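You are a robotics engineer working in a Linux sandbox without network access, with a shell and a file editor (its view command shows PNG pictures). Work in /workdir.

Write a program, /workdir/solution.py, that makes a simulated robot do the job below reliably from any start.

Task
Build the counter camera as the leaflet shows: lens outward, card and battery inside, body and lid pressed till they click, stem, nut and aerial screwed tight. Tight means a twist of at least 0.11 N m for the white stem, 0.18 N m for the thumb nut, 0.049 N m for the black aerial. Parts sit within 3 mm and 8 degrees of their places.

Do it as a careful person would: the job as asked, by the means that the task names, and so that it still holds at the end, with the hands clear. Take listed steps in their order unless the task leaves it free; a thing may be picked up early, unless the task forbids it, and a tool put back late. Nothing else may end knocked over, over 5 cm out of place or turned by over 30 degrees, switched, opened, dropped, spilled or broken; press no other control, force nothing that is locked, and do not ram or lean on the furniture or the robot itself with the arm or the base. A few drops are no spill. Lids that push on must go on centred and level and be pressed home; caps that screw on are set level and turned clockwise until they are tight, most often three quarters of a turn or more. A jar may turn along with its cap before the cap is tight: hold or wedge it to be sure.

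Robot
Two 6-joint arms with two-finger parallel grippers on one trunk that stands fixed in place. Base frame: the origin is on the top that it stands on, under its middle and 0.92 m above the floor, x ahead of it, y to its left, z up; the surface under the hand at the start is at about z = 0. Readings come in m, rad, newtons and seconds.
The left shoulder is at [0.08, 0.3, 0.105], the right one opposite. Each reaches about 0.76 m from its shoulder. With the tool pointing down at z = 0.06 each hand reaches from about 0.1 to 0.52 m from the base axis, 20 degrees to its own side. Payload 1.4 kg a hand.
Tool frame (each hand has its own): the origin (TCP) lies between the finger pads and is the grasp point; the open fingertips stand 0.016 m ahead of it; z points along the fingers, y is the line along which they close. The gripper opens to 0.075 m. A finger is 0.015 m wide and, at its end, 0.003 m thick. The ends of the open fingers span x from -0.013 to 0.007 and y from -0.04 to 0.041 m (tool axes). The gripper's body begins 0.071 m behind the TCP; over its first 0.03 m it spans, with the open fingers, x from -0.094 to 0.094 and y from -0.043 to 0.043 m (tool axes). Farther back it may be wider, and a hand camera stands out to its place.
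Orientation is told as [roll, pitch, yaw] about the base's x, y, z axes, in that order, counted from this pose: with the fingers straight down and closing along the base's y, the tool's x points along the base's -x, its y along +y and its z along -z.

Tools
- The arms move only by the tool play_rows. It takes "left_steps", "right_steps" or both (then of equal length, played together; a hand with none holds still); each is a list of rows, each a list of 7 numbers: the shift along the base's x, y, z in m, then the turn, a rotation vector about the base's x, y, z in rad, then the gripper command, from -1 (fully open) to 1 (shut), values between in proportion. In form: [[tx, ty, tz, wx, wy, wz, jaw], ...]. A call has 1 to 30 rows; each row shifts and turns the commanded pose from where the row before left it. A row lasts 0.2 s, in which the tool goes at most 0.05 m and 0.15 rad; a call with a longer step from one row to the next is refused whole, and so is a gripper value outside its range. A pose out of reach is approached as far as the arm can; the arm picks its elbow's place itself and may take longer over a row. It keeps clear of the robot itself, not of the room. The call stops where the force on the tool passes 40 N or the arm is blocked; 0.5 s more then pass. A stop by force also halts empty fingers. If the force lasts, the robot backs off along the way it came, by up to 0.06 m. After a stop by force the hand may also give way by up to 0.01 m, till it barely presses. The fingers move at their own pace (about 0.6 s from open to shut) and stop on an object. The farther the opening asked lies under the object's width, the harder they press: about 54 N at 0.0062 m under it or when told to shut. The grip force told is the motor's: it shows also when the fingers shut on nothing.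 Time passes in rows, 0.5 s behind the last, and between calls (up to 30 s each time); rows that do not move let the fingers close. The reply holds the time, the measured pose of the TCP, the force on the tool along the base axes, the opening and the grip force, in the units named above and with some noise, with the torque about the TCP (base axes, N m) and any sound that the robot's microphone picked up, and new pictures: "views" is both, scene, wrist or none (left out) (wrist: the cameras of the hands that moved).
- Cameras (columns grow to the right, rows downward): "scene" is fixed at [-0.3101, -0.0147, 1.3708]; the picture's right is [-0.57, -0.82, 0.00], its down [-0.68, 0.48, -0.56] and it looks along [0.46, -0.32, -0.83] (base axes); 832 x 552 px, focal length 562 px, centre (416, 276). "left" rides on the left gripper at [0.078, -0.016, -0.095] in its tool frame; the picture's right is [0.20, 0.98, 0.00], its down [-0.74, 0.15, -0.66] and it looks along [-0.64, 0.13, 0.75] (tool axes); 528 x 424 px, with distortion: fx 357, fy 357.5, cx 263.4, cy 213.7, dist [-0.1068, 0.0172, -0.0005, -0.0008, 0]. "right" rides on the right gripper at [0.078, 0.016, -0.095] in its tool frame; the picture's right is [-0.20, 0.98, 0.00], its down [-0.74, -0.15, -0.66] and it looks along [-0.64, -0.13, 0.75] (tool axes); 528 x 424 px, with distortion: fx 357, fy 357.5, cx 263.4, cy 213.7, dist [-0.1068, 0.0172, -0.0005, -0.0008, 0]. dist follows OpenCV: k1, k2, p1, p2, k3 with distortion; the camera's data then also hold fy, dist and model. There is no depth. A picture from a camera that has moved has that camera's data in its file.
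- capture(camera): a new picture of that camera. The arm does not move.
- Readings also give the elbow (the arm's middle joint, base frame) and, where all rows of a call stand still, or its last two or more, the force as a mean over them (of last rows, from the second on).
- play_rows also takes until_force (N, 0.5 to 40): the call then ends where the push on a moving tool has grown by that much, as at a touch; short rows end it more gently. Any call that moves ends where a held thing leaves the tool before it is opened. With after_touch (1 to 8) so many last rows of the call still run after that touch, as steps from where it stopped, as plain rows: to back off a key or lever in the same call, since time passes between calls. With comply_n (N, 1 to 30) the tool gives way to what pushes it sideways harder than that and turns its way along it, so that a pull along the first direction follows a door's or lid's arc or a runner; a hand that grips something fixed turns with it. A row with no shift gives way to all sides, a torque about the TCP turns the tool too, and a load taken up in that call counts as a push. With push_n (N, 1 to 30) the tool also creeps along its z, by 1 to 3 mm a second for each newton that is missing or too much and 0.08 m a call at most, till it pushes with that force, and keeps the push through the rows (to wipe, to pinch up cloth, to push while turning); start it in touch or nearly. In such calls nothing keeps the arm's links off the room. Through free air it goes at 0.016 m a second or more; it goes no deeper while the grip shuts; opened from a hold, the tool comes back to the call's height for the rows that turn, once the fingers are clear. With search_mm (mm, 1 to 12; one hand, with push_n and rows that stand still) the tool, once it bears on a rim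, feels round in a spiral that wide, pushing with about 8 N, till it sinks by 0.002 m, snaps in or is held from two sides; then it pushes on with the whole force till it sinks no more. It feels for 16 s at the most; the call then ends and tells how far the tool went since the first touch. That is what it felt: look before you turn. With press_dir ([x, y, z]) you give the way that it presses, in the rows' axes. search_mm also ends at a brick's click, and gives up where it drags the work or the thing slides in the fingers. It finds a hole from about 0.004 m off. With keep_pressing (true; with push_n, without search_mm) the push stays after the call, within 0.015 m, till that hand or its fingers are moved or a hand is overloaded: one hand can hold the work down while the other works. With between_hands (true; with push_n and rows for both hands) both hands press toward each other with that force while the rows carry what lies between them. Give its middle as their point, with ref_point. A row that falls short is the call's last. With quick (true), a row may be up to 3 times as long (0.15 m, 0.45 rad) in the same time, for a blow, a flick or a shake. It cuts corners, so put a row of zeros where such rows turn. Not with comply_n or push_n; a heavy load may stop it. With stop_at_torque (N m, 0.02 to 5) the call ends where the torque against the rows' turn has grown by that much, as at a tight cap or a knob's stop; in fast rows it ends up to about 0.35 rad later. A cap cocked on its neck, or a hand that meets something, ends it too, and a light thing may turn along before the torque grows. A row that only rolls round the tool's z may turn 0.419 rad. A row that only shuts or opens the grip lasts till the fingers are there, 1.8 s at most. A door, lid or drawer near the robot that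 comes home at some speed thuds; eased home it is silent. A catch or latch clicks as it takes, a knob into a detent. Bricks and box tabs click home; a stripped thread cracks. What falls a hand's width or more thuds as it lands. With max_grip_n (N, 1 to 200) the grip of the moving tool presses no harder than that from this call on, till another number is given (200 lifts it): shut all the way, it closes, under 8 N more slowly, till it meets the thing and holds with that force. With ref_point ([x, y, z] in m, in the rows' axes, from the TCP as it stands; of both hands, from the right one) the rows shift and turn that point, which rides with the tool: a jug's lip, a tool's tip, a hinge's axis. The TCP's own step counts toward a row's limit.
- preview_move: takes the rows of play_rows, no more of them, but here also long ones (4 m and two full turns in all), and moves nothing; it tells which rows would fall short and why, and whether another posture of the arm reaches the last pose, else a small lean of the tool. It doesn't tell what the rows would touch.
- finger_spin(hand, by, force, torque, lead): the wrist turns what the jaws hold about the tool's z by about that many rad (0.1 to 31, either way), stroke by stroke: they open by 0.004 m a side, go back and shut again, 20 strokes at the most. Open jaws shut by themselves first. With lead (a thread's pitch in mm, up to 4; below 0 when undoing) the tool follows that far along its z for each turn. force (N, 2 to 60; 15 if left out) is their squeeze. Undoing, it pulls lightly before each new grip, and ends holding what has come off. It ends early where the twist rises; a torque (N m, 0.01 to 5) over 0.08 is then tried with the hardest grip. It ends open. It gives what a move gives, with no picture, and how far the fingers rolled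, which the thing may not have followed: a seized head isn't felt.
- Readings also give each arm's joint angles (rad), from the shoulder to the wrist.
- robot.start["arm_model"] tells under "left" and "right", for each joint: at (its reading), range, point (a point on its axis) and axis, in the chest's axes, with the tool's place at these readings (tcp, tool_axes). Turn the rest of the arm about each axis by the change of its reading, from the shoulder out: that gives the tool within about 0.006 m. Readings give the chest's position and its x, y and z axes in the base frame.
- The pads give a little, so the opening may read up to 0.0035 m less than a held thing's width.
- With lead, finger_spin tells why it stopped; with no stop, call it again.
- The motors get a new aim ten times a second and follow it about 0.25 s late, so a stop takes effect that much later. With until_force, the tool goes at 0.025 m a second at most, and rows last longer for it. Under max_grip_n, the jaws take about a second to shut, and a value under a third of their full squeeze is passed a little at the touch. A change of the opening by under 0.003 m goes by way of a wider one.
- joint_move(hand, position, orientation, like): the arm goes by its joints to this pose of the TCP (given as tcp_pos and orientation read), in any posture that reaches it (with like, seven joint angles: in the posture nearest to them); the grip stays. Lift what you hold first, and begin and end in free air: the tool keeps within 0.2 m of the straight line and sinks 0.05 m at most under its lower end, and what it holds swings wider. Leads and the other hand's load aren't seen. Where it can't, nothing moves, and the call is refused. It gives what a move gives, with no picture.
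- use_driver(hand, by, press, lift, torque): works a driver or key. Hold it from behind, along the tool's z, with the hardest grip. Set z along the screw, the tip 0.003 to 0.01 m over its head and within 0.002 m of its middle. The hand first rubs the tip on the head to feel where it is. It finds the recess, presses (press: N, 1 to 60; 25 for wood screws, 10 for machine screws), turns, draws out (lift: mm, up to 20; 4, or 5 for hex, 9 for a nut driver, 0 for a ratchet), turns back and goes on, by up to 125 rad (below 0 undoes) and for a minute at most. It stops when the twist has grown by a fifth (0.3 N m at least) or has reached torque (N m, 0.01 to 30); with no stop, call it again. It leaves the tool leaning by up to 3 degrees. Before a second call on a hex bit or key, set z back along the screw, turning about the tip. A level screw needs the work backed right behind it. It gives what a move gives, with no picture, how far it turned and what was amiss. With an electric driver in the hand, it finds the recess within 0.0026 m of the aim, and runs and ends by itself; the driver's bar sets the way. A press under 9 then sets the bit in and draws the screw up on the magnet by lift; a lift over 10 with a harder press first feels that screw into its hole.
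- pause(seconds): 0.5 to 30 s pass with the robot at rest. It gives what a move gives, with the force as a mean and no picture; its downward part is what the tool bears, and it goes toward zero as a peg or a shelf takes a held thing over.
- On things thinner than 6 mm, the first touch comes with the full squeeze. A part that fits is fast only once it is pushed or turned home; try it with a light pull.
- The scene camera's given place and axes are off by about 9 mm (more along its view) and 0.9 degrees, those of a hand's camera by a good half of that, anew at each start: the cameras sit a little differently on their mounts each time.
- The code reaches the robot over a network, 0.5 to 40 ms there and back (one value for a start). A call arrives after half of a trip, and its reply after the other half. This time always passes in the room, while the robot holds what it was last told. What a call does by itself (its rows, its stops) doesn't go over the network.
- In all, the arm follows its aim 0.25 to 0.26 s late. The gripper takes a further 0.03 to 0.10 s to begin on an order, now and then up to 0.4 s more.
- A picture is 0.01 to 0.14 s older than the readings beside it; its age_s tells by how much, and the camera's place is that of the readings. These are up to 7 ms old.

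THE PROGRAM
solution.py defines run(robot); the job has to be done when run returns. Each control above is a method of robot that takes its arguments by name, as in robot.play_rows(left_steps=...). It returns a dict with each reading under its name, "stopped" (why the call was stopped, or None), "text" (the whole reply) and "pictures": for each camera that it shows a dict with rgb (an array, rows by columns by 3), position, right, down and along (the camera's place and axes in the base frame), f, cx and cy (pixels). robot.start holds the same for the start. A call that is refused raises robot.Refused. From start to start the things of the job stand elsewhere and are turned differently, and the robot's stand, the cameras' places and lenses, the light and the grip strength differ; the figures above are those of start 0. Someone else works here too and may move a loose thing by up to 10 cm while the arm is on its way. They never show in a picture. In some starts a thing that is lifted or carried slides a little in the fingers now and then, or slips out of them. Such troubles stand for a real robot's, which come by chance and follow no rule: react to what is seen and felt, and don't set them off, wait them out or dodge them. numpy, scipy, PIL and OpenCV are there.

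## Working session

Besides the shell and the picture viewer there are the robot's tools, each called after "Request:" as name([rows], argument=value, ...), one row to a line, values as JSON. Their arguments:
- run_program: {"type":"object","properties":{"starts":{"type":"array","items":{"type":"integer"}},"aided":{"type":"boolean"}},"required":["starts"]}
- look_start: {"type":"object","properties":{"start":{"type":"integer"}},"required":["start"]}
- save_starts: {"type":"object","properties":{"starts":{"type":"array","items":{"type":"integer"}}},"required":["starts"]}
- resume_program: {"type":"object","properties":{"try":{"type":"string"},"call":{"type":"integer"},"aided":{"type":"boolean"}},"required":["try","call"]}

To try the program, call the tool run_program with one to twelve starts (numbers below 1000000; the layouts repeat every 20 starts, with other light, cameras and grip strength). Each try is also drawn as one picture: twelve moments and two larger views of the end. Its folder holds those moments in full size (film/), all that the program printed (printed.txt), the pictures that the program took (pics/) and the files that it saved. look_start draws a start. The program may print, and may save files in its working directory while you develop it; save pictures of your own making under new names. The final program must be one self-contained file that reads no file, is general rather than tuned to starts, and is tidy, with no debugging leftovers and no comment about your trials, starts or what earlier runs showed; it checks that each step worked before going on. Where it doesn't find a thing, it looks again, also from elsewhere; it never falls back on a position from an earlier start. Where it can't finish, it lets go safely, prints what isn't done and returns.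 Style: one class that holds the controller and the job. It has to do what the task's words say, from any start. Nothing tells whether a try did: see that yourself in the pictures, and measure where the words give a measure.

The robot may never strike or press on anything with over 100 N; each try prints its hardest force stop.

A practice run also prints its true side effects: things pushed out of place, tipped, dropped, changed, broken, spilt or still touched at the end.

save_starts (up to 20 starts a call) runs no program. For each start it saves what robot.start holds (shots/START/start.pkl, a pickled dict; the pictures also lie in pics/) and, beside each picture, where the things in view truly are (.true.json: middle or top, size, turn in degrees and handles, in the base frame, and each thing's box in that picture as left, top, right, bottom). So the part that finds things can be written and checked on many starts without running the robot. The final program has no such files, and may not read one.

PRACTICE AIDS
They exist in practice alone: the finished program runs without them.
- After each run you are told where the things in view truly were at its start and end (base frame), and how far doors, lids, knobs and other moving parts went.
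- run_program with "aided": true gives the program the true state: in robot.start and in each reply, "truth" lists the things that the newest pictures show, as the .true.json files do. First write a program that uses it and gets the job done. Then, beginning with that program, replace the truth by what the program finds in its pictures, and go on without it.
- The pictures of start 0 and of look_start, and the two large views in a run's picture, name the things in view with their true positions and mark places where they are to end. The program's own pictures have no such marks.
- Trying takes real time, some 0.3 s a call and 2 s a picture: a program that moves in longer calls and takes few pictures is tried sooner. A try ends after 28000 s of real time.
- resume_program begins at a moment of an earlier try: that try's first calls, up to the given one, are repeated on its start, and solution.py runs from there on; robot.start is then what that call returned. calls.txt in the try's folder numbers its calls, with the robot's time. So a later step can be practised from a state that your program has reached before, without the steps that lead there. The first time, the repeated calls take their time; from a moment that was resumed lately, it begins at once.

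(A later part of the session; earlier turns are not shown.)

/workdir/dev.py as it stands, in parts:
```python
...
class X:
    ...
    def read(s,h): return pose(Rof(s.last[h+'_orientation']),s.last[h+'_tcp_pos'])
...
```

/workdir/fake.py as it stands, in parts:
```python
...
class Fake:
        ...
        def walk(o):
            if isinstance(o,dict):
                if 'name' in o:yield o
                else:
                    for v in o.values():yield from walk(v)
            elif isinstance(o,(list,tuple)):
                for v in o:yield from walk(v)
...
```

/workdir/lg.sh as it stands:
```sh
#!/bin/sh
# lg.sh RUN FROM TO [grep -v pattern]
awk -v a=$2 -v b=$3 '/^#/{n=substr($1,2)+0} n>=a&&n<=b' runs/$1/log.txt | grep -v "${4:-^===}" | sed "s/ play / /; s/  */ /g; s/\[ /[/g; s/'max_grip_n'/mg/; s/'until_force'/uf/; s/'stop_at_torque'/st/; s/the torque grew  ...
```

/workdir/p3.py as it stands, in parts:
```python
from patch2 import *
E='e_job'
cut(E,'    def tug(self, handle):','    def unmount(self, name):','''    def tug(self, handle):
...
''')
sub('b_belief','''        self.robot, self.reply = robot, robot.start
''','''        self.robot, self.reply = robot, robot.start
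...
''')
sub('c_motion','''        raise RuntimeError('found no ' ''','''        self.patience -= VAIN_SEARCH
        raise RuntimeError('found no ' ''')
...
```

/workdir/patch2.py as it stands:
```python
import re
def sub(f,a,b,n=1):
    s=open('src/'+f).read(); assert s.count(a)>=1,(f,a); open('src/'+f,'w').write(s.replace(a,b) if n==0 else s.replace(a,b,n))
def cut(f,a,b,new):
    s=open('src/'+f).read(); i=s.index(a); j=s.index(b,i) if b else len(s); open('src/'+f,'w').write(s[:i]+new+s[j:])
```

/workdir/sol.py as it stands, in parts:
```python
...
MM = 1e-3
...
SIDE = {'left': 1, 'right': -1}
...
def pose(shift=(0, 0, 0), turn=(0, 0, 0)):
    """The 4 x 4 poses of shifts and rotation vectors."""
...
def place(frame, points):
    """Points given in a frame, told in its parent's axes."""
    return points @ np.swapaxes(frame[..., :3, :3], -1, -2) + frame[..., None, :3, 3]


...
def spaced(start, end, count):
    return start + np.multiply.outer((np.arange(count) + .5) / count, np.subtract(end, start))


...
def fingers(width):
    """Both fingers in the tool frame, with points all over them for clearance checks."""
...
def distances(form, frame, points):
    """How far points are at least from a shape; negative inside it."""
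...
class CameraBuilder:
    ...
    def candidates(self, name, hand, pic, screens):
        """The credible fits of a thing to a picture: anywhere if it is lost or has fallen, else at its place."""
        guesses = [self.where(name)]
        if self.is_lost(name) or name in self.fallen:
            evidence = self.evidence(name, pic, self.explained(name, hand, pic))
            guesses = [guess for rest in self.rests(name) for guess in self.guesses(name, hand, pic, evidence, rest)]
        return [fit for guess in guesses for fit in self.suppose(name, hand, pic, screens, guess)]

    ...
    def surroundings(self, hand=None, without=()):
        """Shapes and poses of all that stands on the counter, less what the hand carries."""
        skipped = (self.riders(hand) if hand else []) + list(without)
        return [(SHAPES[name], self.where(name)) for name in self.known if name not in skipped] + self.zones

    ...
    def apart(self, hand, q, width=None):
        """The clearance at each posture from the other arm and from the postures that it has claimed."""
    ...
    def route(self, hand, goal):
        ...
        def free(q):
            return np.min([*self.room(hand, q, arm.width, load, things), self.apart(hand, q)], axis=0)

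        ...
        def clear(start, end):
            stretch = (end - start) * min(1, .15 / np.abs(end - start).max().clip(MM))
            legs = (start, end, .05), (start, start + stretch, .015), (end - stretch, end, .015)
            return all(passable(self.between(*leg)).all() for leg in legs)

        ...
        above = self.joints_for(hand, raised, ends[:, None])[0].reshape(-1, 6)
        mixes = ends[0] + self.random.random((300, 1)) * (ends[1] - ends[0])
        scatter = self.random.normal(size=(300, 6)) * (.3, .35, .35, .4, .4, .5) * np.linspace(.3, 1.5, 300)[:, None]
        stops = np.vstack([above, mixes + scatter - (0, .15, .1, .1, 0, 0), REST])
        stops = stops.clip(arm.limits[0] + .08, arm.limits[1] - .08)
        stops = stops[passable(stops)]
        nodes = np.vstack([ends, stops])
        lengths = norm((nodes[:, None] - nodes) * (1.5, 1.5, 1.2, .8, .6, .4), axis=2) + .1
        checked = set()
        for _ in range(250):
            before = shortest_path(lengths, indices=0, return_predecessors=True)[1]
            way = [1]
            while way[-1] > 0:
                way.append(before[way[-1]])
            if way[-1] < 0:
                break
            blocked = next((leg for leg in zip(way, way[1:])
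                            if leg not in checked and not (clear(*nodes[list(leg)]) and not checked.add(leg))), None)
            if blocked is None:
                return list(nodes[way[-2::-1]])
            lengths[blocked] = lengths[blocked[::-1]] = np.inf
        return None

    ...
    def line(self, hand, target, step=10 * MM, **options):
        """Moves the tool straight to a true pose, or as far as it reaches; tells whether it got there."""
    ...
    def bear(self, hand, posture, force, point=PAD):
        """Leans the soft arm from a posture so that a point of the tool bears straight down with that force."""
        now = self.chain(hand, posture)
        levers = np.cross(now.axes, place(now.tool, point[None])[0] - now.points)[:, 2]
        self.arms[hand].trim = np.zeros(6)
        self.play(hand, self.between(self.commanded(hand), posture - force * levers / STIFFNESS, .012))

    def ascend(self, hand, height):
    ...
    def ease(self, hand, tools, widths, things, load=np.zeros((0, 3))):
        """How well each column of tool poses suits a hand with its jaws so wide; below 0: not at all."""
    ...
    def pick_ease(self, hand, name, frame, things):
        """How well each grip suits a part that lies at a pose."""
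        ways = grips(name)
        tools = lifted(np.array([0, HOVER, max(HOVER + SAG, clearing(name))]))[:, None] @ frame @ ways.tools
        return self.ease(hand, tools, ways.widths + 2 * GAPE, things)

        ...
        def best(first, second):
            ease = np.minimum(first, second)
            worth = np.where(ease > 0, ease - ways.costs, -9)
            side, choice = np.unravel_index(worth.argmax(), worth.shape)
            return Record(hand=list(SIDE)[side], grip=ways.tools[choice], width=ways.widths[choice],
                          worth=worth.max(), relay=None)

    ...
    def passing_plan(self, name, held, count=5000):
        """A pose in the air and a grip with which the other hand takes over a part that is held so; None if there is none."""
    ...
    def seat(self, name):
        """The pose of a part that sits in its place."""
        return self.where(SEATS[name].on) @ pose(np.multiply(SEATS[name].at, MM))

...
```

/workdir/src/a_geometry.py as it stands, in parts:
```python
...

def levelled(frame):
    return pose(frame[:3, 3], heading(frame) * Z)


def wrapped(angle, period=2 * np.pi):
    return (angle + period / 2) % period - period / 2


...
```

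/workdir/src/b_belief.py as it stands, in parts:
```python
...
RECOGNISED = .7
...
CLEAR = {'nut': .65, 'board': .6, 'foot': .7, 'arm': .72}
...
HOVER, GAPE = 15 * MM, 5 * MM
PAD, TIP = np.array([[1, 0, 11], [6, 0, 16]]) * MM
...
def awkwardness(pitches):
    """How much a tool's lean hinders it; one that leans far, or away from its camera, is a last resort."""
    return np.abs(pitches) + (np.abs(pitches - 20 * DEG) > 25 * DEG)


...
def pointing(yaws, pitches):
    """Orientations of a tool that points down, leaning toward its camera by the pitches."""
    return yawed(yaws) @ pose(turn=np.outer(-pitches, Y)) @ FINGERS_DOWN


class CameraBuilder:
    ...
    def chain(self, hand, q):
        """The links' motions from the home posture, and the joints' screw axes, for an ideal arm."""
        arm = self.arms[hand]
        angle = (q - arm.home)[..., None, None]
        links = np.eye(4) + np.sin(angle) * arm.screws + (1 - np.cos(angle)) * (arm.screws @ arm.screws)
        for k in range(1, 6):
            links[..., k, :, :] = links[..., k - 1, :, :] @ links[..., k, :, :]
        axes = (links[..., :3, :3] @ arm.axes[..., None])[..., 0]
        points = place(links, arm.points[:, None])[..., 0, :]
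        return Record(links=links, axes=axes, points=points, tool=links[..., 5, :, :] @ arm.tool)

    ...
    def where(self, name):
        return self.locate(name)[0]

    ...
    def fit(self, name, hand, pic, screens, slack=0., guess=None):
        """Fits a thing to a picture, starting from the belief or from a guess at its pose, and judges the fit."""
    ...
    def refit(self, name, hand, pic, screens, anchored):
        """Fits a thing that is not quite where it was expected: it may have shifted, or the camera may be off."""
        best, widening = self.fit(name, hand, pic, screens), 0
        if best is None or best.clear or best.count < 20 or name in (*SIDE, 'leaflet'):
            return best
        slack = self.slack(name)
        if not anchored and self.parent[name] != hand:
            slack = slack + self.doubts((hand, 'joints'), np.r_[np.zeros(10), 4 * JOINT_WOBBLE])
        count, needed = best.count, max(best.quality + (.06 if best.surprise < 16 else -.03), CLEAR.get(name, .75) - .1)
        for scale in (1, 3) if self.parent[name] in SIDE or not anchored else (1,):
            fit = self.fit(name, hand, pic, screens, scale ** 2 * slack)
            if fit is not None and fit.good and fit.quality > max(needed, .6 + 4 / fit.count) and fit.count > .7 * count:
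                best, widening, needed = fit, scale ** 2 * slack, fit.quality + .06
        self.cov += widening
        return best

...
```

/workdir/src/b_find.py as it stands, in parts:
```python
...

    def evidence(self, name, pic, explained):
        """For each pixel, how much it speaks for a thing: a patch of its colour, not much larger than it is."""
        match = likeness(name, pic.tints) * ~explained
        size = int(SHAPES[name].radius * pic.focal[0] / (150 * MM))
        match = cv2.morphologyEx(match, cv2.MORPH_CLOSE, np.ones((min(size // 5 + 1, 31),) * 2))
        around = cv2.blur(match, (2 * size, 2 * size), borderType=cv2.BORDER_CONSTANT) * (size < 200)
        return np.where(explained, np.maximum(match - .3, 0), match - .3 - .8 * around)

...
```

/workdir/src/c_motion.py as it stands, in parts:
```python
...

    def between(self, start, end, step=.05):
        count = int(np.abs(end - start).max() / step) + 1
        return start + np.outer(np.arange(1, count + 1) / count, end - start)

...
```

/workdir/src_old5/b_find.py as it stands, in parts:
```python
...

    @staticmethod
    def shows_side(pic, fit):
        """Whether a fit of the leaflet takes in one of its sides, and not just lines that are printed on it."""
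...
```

```bash
cd /workdir; W=150 ./lg.sh 031_start55 0 240 | grep "ADOPT\|MOVED\|PRINT\|trust" ; W=150 ./lg.sh 031_start60 0 120 | grep "ADOPT\|MOVED\|PRINT\|trust"; grep -h "^FINAL\|^BEARINGS\|^SWING\|^TUG" runs/031_start{55,57,58,59,63,72,101}/log.txt; grep -h "^DONE stem\|^DONE nut" runs/031_start{55,57,58,63,101}/log.txt | cut -c1-160
```

```text
ADOPT 8 stem [418 250 58] y-7 | true [413, 246, 59] -107.0 0 merit 0.77
ADOPT 8 aerial [407 190 51] y-179 | true [395, 189, 52] -107.0 0 merit 0.88
ADOPT 12 block [234 -127 10] y-74 | true [248, -161, 10] -79.0 0 merit 0.71
ADOPT 12 card [210 -136 24] y105 | true [222, -166, 24] -79.0 0 merit 0.68
ADOPT 16 body [410 -128 36] y-173 | true [423, -133, 36] -169.0 0 merit 0.74
ADOPT 18 leaflet [580 -20 132] y-90 | true [574, -28, 133] -90.0 0
ADOPT 18 battery [285 114 29] y-87 | true [281, 115, 29] 95.0 0 merit 0.90
ADOPT 28 nut [121 116 8] y110 | true [136, 104, 8] 138.0 0 merit 0.76
ADOPT 34 board [323 246 6] y-108 | true [323, 243, 10] -107.0 0 merit 0.67
ADOPT 44 foot [223 9 17] y-0 | true [228, 2, 17] 177.0 0 merit 0.76
ADOPT 80 lid [235 349 14] y-36 | true [69, -133, 12] -55.0 0 merit 0.69
ADOPT 168 arm [256 334 15] y-130 | true [258, 329, 20] -128.0 18 merit 0.70
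ADOPT 234 lid [59 -129 12] y-56 | true [69, -133, 12] -55.0 0 merit 0.92
 stem [409 247 57] y-7 | true [413, 246, 59] -107.0 0 trust 4
 aerial [390 190 51] y-179 | true [395, 189, 52] -107.0 0 trust 4
 block [238 -158 10] y-80 | true [248, -161, 10] -79.0 0 trust 4
 card [213 -162 24] y101 | true [222, -166, 24] -79.0 0 trust 4
 body [413 -131 36] y-169 | true [423, -133, 36] -169.0 0 trust 4
 leaflet [574 -28 132] y-91 | true [574, -28, 133] -90.0 0 trust 4
 battery [275 117 28] y-87 | true [281, 115, 29] 95.0 0 trust 4
 nut [130 109 8] y110 | true [136, 104, 8] 138.0 0 trust 4
 board [319 245 5] y-108 | true [323, 243, 10] -107.0 0 trust 4
 foot [221 5 17] y0 | true [228, 2, 17] 177.0 0 trust 4
 arm [255 332 19] y-129 | true [258, 329, 20] -128.0 18 trust 4
 lid [59 -127 12] y-56 | true [69, -133, 12] -55.0 0 trust 2
ADOPT 8 stem [437 230 58] y150 | true [438, 224, 59] -90.0 0 merit 0.81
ADOPT 8 aerial [454 161 50] y150 | true [438, 164, 52] -90.0 0 merit 0.87
ADOPT 10 foot [393 32 17] y0 | true [399, 32, 17] -63.0 0 merit 0.74
ADOPT 12 board [339 195 6] y-90 | true [353, 195, 10] -90.0 0 merit 0.74
ADOPT 12 lid [309 301 12] y173 | true [141, -76, 12] 108.0 0 merit 0.66
ADOPT 12 battery [244 75 28] y-148 | true [255, 74, 29] 33.0 0 merit 0.90
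ADOPT 12 nut [213 -45 7] y39 | true [221, -46, 8] 156.0 0 merit 0.82
ADOPT 14 arm [343 307 7] y-97 | true [355, 307, 7] -98.0 0 merit 0.83
ADOPT 18 board [336 195 6] y-90 | true [353, 195, 10] -90.0 0 merit 0.67
ADOPT 20 leaflet [604 -35 132] y-86 t0
ADOPT 20 block [290 -189 10] y-95 | true [289, -188, 10] -98.0 0 merit 0.91
ADOPT 22 body [410 -122 36] y-97 | true [414, -125, 36] -98.0 0 merit 0.73
ADOPT 24 lid [135 -76 11] y108 | true [141, -76, 12] 108.0 0 merit 0.87
ADOPT 38 board [345 197 6] y-90 | true [353, 195, 10] -90.0 0 merit 0.68
ADOPT 50 body [408 -122 37] y-97 | true [414, -125, 36] -98.0 0 merit 0.77
ADOPT 71 board [348 197 6] y-90 | true [353, 195, 10] -90.0 0 merit 0.65
ADOPT 73 board [344 198 6] y-89 | true [353, 195, 10] -90.0 0 merit 0.73
ADOPT 114 card [260 -181 24] y-99 | true [264, -184, 24] -98.0 0 merit 0.70
 stem [430 228 58] y150 | true [438, 224, 59] -90.0 0 trust 4
 aerial [431 168 52] y150 | true [438, 164, 52] -90.0 0 trust 4
 foot [393 35 16] y0 | true [399, 32, 17] -63.0 0 trust 4
 battery [248 76 29] y-147 | true [255, 74, 29] 33.0 0 trust 4
 nut [216 -44 7] y39 | true [221, -46, 8] 156.0 0 trust 4
 arm [346 310 7] y-97 | true [355, 307, 7] -98.0 0 trust 4
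 leaflet [604 -42 132] y-87 | true [606, -47, 133] -87.0 0 trust 4
 block [285 -185 10] y-98 | true [289, -188, 10] -98.0 0 trust 4
 lid [136 -74 11] y109 | true [141, -76, 12] 108.0 0 trust 4
 body [409 -122 37] y-97 | true [414, -125, 36] -98.0 0 trust 4
 board [344 198 6] y-90 | true [353, 195, 10] -90.0 0 trust 4
 card [260 -182 23] y-99 | true [264, -184, 24] -98.0 0 trust 2
BEARINGS [121.7 122.1 121.8 121.9 121.7 121.9 121.9]
FINAL foot 177 stem-foot 28 arm-stem -83 nut-stem -16 aerial-body 160
BEARINGS [165.7 165.7 165.9 163.4 166.1 166.5 166.3]
FINAL foot 27 stem-foot -139 arm-stem -82 nut-stem -57 aerial-body 120
BEARINGS [36.9 37.  37.2 37.1 37.2 37.3 37.3]
FINAL foot -101 stem-foot 15 arm-stem 122 nut-stem 110 aerial-body -122
BEARINGS [147.3 147.1 146.9 146.9 146.5 148.5 148.6]
FINAL foot 78 stem-foot -146 arm-stem -146 nut-stem 26 aerial-body 171
BEARINGS [131.6 131.2 131.3 131.5 131.7 132.3 132.3]
FINAL foot 91 stem-foot 90 arm-stem -49 nut-stem -98 aerial-body 119
BEARINGS [37.6 37.  37.  37.  37.1 37.4 37.3]
FINAL foot -70 stem-foot -1 arm-stem 108 nut-stem -90 aerial-body -88
BEARINGS [-106.9 -106.3 -106.4 -106.5 -106.6 -106.6 -106.7]
FINAL foot -90 stem-foot -3 arm-stem -14 nut-stem 40 aerial-body 53
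DONE stem [222   5  73] y-0 t1 | true [228, 2, 73] -156.0 0 rise -0.0 foot 177 stem-foot 27
DONE nut [221   4 118] y120 t0 | true [228, 2, 119] -172.0 0 rise -0.0 foot 177 stem-foot 28 arm-stem -83 nut-stem -17
DONE stem [248  13  72] y0 t0 | true [249, 12, 73] -117.0 0 rise 0.0 foot 27 stem-foot -144
DONE nut [245  11 118] y165 t1 | true [249, 12, 119] -169.0 0 rise 0.0 foot 27 stem-foot -139 arm-stem -83 nut-stem -57
DONE stem [256  68  72] y-0 t0 | true [268, 63, 73] -85.0 0 rise 0.0 foot -101 stem-foot 16
DONE nut [254  66 120] y45 t0 | true [268, 63, 119] 24.0 0 rise 0.0 foot -101 stem-foot 15 arm-stem 123 nut-stem 110
DONE stem [172  -7  72] y-0 t1 | true [169, -7, 73] -180.0 0 rise 0.0 foot 91 stem-foot 89
DONE nut [172  -7 118] y135 t0 | true [169, -7, 119] 83.0 0 rise 0.0 foot 90 stem-foot 91 arm-stem -49 nut-stem -98
DONE stem [342  17  72] y-0 t0 | true [350, 20, 73] -94.0 0 rise 0.0 foot -90 stem-foot -4
DONE nut [340  18 118] y-105 t0 | true [350, 20, 119] -53.0 0 rise 0.0 foot -90 stem-foot -2 arm-stem -14 nut-stem 39
```

```bash
cd /workdir; sed -i "s/E='e_job'/E='e_job.py'/; s/sub('b_belief'/sub('b_belief.py'/; s/sub('c_motion'/sub('c_motion.py'/" p3.py; python3 p3.py && sh mk.sh && awk 'length>120{print FILENAME":"FNR": "length": "$0}' src/*.py; python3 -m pyflakes sol.py 2>&1 | head
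```

```text
src/a_geometry.py:249: 122: MARKS = {'battery': (spaced((0, 9, 11), (0, 9, 22), 8) * MM, -1), 'card': (spaced((-8, 1, 3.5), (8, 1, 3.5), 12) * MM, 2)}
src/a_geometry.py:420: 121:     return Record(index=kept, local=local, tangent=tangent[kept], pixels=pixels, normal=normal, rim=rim[kept], flow=flow,
src/b_belief.py:427: 121:             if fit is not None and fit.good and fit.quality > max(needed, .6 + 4 / fit.count) and fit.count > .7 * count:
src/b_find.py:163: 123:         """How much of a picture speaks for a fit of a fallen part: its outline, and the mark that tells its ends apart."""
src/b_find.py:223: 121:         """Whether a new fit ousts what was believed at its place; a lid fits a piece of the arm, but not the reverse."""
src/b_find.py:239: 125:         found = [fit for fit in self.candidates(name, hand, pic, screens) if fit.merit > RECOGNISED - .05 and fit.shown > .3]
src/d_plan.py:14: 125:                 free = np.minimum((tips + 2 * MM) / (4 * MM), (arm + self.leeway) / (12 * MM)).reshape(len(tools), -1).min(0)
src/d_plan.py:64: 122:                 worth += max(direct, relayed - (4 if name == 'card' else .7)) - (name != 'arm') * max(0, 3 - aside / .033)
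src/d_plan.py:69: 121:         """Turns the frame of the round stem, and with it all later seats, the way that suits best with room to spare."""
src/d_plan.py:70: 121:         lying = {name: [self.pick_ease(hand, name, self.where(name), self.surroundings(without=[name])) for hand in SIDE]
src/d_plan.py:119: 124:         lowest = np.array([place(tool, fingers(round(width, 3)).corners)[:, 2].min() for tool, width in zip(tools, widths)])
src/d_plan.py:135: 122:             free = min(distances(fingers(round(held.width + gape, 3)), held.grip, points).min() for gape in (0, 2 * GAPE))
src/d_plan.py:141: 126:         """A pose in the air and a grip with which the other hand takes over a part that is held so; None if there is none."""
src/d_plan.py:154: 123:             frames, choices, worth = (values[(ease > .4) & (worth > -5)] for values in (frames, choices, worth + ease / 2))
src/d_plan.py:162: 122:                 return Record(frame=frames[k], grip=ways.tools[choices[k]], width=ways.widths[choices[k]], worth=worth[k])
src/e_job.py:41: 121:         """Shuts the fingers on a part; if they do not stop at its width, they open again. Tells whether they hold it."""
src/e_job.py:70: 123:         plan = self.passing_plan(name, Record(hand=giver, grip=inv(self.value[name]), width=self.arms[giver].width), 15000)
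src/e_job.py:254: 122:         self.line(hand, pose(-depth * self.seat(self.arms[hand].holds)[:3, 2]) @ self.where(hand), 3 * MM, until_force=12)
src/e_job.py:313: 125:         tools = (pose(np.multiply(spots, MM) + 3 * MM * Z)[:, None] @ pointing(yaws, pitches) @ pose(-TIP)).reshape(-1, 4, 4)
src/e_job.py:447: 121:         """By how much the work on the arm has turned it backwards, and the stem with it, since the nut was tightened."""
python3.13: No module named pyflakes
```

```bash
cd /workdir; cat > p4.py <<'EOF'
from patch2 import *
A,B,F,C,D,E='a_geometry.py','b_belief.py','b_find.py','c_motion.py','d_plan.py','e_job.py'
sub(A,"""MARKS = {'battery': (spaced((0, 9, 11), (0, 9, 22), 8) * MM, -1), 'card': (spaced((-8, 1, 3.5), (8, 1, 3.5), 12) * MM, 2)}""",
"""MARKS = {
    'battery': (spaced((0, 9, 11), (0, 9, 22), 8) * MM, -1),
    'card': (spaced((-8, 1, 3.5), (8, 1, 3.5), 12) * MM, 2),
}""")
sub(A,"""rim=rim[kept], flow=flow,
                  rows=""","""rim=rim[kept],
                  flow=flow, rows=""")
sub(B,"""        count, needed = best.count, max(best.quality + (.06 if best.surprise < 16 else -.03), CLEAR.get(name, .75) - .1)
""","""        fewest = .7 * best.count
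        needed = max(best.quality + (.06 if best.surprise < 16 else -.03), CLEAR.get(name, .75) - .1)
""")
sub(B,"and fit.count > .7 * count:","and fit.count > fewest:")
sub(F,'''"""How much of a picture speaks for a fit of a fallen part: its outline, and the mark that tells its ends apart."""''','''"""How much speaks for a fit of a fallen part: its outline, and the mark that tells its ends apart."""''')
sub(F,'''"""Whether a new fit ousts what was believed at its place; a lid fits a piece of the arm, but not the reverse."""''','''"""Whether a new fit ousts what was believed at its place; a lid fits a piece of the arm, not the reverse."""''')
sub(F,"""        found = [fit for fit in self.candidates(name, hand, pic, screens) if fit.merit > RECOGNISED - .05 and fit.shown > .3]
""","""        found = [fit for fit in self.candidates(name, hand, pic, screens)
                 if fit.merit > RECOGNISED - .05 and fit.shown > .3]
""")
sub(D,"""                free = np.minimum((tips + 2 * MM) / (4 * MM), (arm + self.leeway) / (12 * MM)).reshape(len(tools), -1).min(0)
                ease[chosen] = np.minimum(ease[chosen], free - .4)
""","""                free = np.minimum((tips + 2 * MM) / (4 * MM), (arm + self.leeway) / (12 * MM))
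                ease[chosen] = np.minimum(ease[chosen], free.reshape(len(tools), -1).min(0) - .4)
""")
sub(D,"""                worth += max(direct, relayed - (4 if name == 'card' else .7)) - (name != 'arm') * max(0, 3 - aside / .033)
""","""                worth += max(direct, relayed - (4 if name == 'card' else .7))
                worth -= (name != 'arm') * max(0, 3 - aside / .033)
""")
sub(D,'''"""Turns the frame of the round stem, and with it all later seats, the way that suits best with room to spare."""''','''"""Turns the round stem's frame, and with it all later seats, the way that suits best with room to spare."""''')
sub(D,"""        lying = {name: [self.pick_ease(hand, name, self.where(name), self.surroundings(without=[name])) for hand in SIDE]
""","""        lying = {name: [self.pick_ease(hand, name, self.where(name), self.surroundings(without=[name]))
                        for hand in SIDE]
""")
sub(D,"""        lowest = np.array([place(tool, fingers(round(width, 3)).corners)[:, 2].min() for tool, width in zip(tools, widths)])
""","""        lowest = np.array([place(tool, fingers(round(width, 3)).corners)[:, 2].min()
                           for tool, width in zip(tools, widths)])
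""")
sub(D,"""            free = min(distances(fingers(round(held.width + gape, 3)), held.grip, points).min() for gape in (0, 2 * GAPE))
""","""            free = min(distances(fingers(round(held.width + gape, 3)), held.grip, points).min()
                       for gape in (0, 2 * GAPE))
""")
sub(D,'''"""A pose in the air and a grip with which the other hand takes over a part that is held so; None if there is none."""''','''"""A pose in the air and a grip with which the other hand takes over a part that is held so, or None."""''')
sub(D,"""            frames, choices, worth = (values[(ease > .4) & (worth > -5)] for values in (frames, choices, worth + ease / 2))
""","""            kept = (ease > .4) & (worth > -5)
            frames, choices, worth = frames[kept], choices[kept], (worth + ease / 2)[kept]
""")
sub(D,"""                return Record(frame=frames[k], grip=ways.tools[choices[k]], width=ways.widths[choices[k]], worth=worth[k])
""","""                return Record(frame=frames[k], grip=ways.tools[choices[k]], width=ways.widths[choices[k]],
                              worth=worth[k])
""")
sub(E,'''"""Shuts the fingers on a part; if they do not stop at its width, they open again. Tells whether they hold it."""''','''"""Shuts the fingers on a part, and opens them again unless they stop at its width; tells whether they do."""''')
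sub(E,"""        plan = self.passing_plan(name, Record(hand=giver, grip=inv(self.value[name]), width=self.arms[giver].width), 15000)
""","""        held = Record(hand=giver, grip=inv(self.value[name]), width=self.arms[giver].width)
        plan = self.passing_plan(name, held, 15000)
""")
sub(E,"""        self.arms[hand].trim = np.zeros(6)
        self.line(hand, pose(-depth * self.seat(self.arms[hand].holds)[:3, 2]) @ self.where(hand), 3 * MM, until_force=12)
""","""        arm = self.arms[hand]
        arm.trim = np.zeros(6)
        self.line(hand, pose(-depth * self.seat(arm.holds)[:3, 2]) @ self.where(hand), 3 * MM, until_force=12)
""")
sub(E,"""        tools = (pose(np.multiply(spots, MM) + 3 * MM * Z)[:, None] @ pointing(yaws, pitches) @ pose(-TIP)).reshape(-1, 4, 4)
        costs = np.tile(awkwardness(pitches), len(spots))
""","""        tools = pose(np.multiply(spots, MM) + 3 * MM * Z)[:, None] @ pointing(yaws, pitches) @ pose(-TIP)
        tools, costs = tools.reshape(-1, 4, 4), np.tile(awkwardness(pitches), len(spots))
""")
sub(E,'''"""By how much the work on the arm has turned it backwards, and the stem with it, since the nut was tightened."""''','''"""By how much the work has turned the arm backwards, and the stem with it, since the nut was tightened."""''')
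sub(C,"""            blocked = next((leg for leg in zip(way, way[1:])
                            if leg not in checked and not (clear(*nodes[list(leg)]) and not checked.add(leg))), None)
""","""            blocked = next((leg for leg in zip(way, way[1:]) if not is_open(*leg)), None)
""")
sub(C,"""        checked = set()
""","""        is_open = functools.lru_cache(maxsize=None)(lambda start, end: clear(nodes[start], nodes[end]))
""")
EOF
python3 p4.py && sh mk.sh && awk 'length>120{print FILENAME":"FNR": "length": "$0}' src/*.py
cat > unused.py <<'EOF'
import ast,re,collections
src=open('sol.py').read();t=ast.parse(src)
words=collections.Counter(re.findall(r'[A-Za-z_]\w*',re.sub(r'""".*?"""|#.*','',src)))
for n in ast.walk(t):
    if isinstance(n,(ast.FunctionDef,ast.ClassDef)) and words[n.name]<2:print('unused def',n.name)
    if isinstance(n,ast.FunctionDef):
        st={x.id for x in ast.walk(n) if isinstance(x,ast.Name) and isinstance(x.ctx,ast.Store)}|{a.arg for a in n.args.args}
        ld={x.id for x in ast.walk(n) if isinstance(x,ast.Name) and isinstance(x.ctx,ast.Load)}
        if st-ld-{'_'}:print('unused local',n.name,st-ld-{'_'})
    if isinstance(n,ast.keyword) and n.arg and words[n.arg]<2:print('keyword once',n.arg)
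for n in t.body:
    if isinstance(n,ast.Assign):
        for x in ast.walk(n.targets[0]):
            if isinstance(x,ast.Name) and words[x.id]<2:print('unused const',x.id)
    if isinstance(n,(ast.Import,ast.ImportFrom)):
        for a in n.names:
            if words[a.asname or a.name]<2:print('unused import',a.name)
EOF
python3 unused.py; export OMP_NUM_THREADS=1; (time python3 fake.py 3) 2>&1 | tail -8
```

```text
unused def levelled
unused def __init__
unused local evidence {'self'}
unused local between {'self'}
keyword once borderMode
keyword once full_matrices
keyword once default
keyword once stop_at_torque
keyword once borderType
keyword once orientation
keyword once like
keyword once indices
keyword once return_predecessors
keyword once kind
Giving up: too many setbacks. Not done: stem, arm, nut, body, card, battery, lid, aerial, the last check of latches and stem

real	4m12.829s
user	4m11.904s
sys	0m0.687s
```

```bash
cd /workdir; cat fake.py; grep "PRINT" /tmp/fk3/log.txt | sort | uniq -c; head -30 /tmp/fk3/log.txt | cut -c1-200
```

```text
"""kinematic stand-in for the robot, to shake out errors before a real try"""
import sys,os,pickle,json
from devx import *
class Fake:
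    class Refused(Exception):pass
    def __init__(s,n):
        s.start=pickle.load(open(f'/workdir/shots/{n}/start.pkl','rb'));s.st=dict(s.start);s.st['stopped']=None;s.st['text']='';s.m=CameraBuilder(s);T={}
        for c in['scene','left','right']:
            for t in json.load(open(f'/workdir/shots/{n}/pics/000_{c}.true.json'))['things']:T.setdefault(t['name'],t)
        def walk(o):
            if isinstance(o,dict):
                if 'name' in o:yield o
                else:
                    for v in o.values():yield from walk(v)
            elif isinstance(o,(list,tuple)):
                for v in o:yield from walk(v)
        f=f'/workdir/runs/005_start{n}/log.pkl'
        if os.path.exists(f):T={**{o['name']:o for o in walk(pickle.load(open(f,'rb')))},**T}
        s.T={NAMES[k]:v for k,v in T.items() if k in NAMES}
    def play_rows(s,**k):
        s.st=dict(s.st);s.m.reply=s.st;s.st['stopped']='torque' if 'stop_at_torque' in k else None
        for h in SIDE:
            if h+'_steps' not in k:continue
            T=s.m.read_pose(h);q=np.array(s.st[h+'_joint angles'])[JOINTS];assert 0<len(k[h+'_steps'])<=30
            for r in k[h+'_steps']:
                assert norm(r[:3])<=.05 and norm(r[3:6])<=.15 and abs(r[6])<=1,r
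                p=T[:3,3]+r[:3];T=pose(turn=r[3:6])@T;T[:3,3]=p;q,ok=s.m.ideal_joints(h,T,q);lo,hi=s.m.arms[h].limits
                if not ok or (q<lo).any() or (q>hi).any():say('FAKE limit',q*1e3)
            s.st[h+'_tcp_pos']=T[:3,3];s.st[h+'_orientation']=Rotation.from_matrix((T@FINGERS_DOWN)[:3,:3]).as_euler('xyz');s.st[h+'_joint angles']=np.insert(q,2,0);s.st[h+'_width']=max((1-r[6])*OPEN/2,s.held.get(h,0));s.st['t']+=.5+.2*len(k[h+'_steps'])
        return s.st
    held={}
    def capture(s,camera):return dict(pictures={camera:dict(s.start['pictures'][camera],rgb=s.start['pictures'][camera]['rgb']*0)},text='')
    def __getattr__(s,n):return lambda **k:s.st
class Blind(Dev):
    def look(s,*hands,searching=False):
        for h in hands*searching:
            back=inv(s.where((h,'camera')));new=[]
            for k,o in s.robot.T.items():
                p=place(back,np.array([o['centre']]) if k!='leaflet' else place(tpose(o)@yawed(0),np.array([[-.2,-.09,0]])))
                if s.trust[k]<2 and in_view(s.lens,p,30)[0] and norm(p)<.42:
                    s.believe(k,None,tpose(o),(1,1,.3,2,2,5));s.trust[k]+=1;new.append(k)
            say('glance',h,new)
        return dict.fromkeys(s.known,True)
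    def grasp(s,h,name,g,w):
        s.robot.held[h]=w-.001;super().grasp(h,name,g,w)
    def tug(s,name):
        super().tug(name);s.robot.held.clear()
    def secure(s):
        if not hasattr(s,'k'):s.k=1;s.bearings[0]-=.2;s.latches-=1
        super().secure()
    def let_go(s,h,*a):
        s.robot.held[h]=0;super().let_go(h,*a)
    def stroke(s,name,plan,q):
        s.robot.held[plan.hand]=GRIPS[name].width*MM;super().stroke(name,plan,q);s.robot.held[plan.hand]=0;s.value[name][2,3]=SEATS[name].at[2]*MM;return True
    def press(s,h,p,n):
        super().press(h,p,n);s.latches=min(s.latches+(1 if len(n)>3 else .25),s.latches_due())
if __name__=='__main__':
    d='/tmp/fk%s'%sys.argv[1];os.makedirs(d,exist_ok=True);os.chdir(d);open('log.txt','w');Blind(Fake(int(sys.argv[1]))).build()
      1 PRINT Giving up: too many setbacks. Not done: stem, arm, nut, body, card, battery, lid, aerial, the last check of latches and stem
      3 PRINT Setback: found no leaflet
#1 t1 play l n3 [391.2 296.5 124.9] F[ 0.  0. -0.] M-0.03 w75.0 g0  
#2 t4 play l n12 [333.8 369.4 236.8] F[ 0.  0. -0.] M-0.03 w75.0 g0  
#3 t4 join l n0 [333.8 369.4 236.8] F[ 0.  0. -0.] M-0.03 w75.0 g0  
#4 t5 play r n3 [ 402.4 -296.2  130. ] F[-0. -0.  0.] M0.01 w75.0 g0  
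#5 t8 play r n13 [ 333.8 -369.2  236.7] F[-0. -0.  0.] M0.01 w75.0 g0  
#6 t8 join r n0 [ 333.8 -369.2  236.7] F[-0. -0.  0.] M0.01 w75.0 g0  
#7 t10 play l n6 [350.7 292.9 173.5] F[ 0.  0. -0.] M-0.03 w75.0 g0  
glance left ['stem', 'lid', 'aerial']
#8 t12 play l n9 [259.   77.3 149.2] F[ 0.  0. -0.] M-0.03 w75.0 g0  
glance left ['arm', 'body', 'lid', 'aerial']
#9 t14 play r n9 [ 367.7 -235.9  161.9] F[-0. -0.  0.] M0.01 w75.0 g0  
glance right ['arm', 'battery', 'body']
#10 t19 play l n19 [271.8 216.  190.8] F[ 0.  0. -0.] M-0.03 w75.0 g0  
glance left ['stem', 'nut', 'board']
#11 t22 play r n14 [260.8  28.  151.3] F[-0. -0.  0.] M0.01 w75.0 g0  
glance right ['board']
#12 t25 play r n14 [ 193.8 -262.7  148.5] F[-0. -0.  0.] M0.01 w75.0 g0  
glance right ['card']
#13 t28 play r n9 [ 129.4 -108.1  171.4] F[-0. -0.  0.] M0.01 w75.0 g0  
glance right ['foot', 'card']
#14 t30 play r n11 [ 440.8 -127.8  159.7] F[-0. -0.  0.] M0.01 w75.0 g0  
glance right ['battery']
#15 t33 play l n12 [252.6 340.4 150.6] F[ 0.  0. -0.] M-0.03 w75.0 g0  
glance left ['nut']
#16 t36 play r n10 [189.6  -4.9 192.3] F[-0. -0.  0.] M0.01 w75.0 g0  
glance right ['foot']
#17 t38 play r n9 [419.6 -46.6 174.2] F[-0. -0.  0.] M0.01 w75.0 g0  
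glance right []
#18 t40 play l n8 [301.8 399.2 179.6] F[ 0.  0. -0.] M-0.03 w75.0 g0  
glance left []
```

```bash
cd /workdir; cat > p5.py <<'EOF'
from patch2 import *
cut('a_geometry.py','def levelled(frame):','def wrapped(','')
sub('b_find.py','    def evidence(self, name','    @staticmethod\n    def evidence(name')
sub('c_motion.py','    def between(self, start','    @staticmethod\n    def between(start')
EOF
python3 p5.py && sh mk.sh && python3 unused.py | grep -v keyword; grep -c levelled *.py | grep -v ":0"; export OMP_NUM_THREADS=1; (time timeout 200 python3 fake.py 0) 2>&1 | tail -8; grep "PRINT\|TUG\|TAP\|SWING" /tmp/fk0/log.txt | tr '\n' ';'; cat soldev.py
```

```text
unused def __init__
p5.py:1
sol_old4.py:1
sol_old5.py:1
sol_old6.py:1
The camera is built.

real	0m55.342s
user	0m53.336s
sys	0m1.914s
TAP 156 lid;TAP 195 body;TAP 203 body;TAP 209 lid;SWING 219 [-131.5 -120.  -120.  -120.  -120.  -120.  -120. ];PRINT Setback: the stem had come loose;PRINT The camera is built.;import sys; sys.path.insert(0,'/workdir')
from devx import *
@guard
def run(robot):
    Dev(robot).build()
```

```bash
cd /workdir; cp sol.py solution.py; cp sol.py sol_v1.py
```

```text
(no output)
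```

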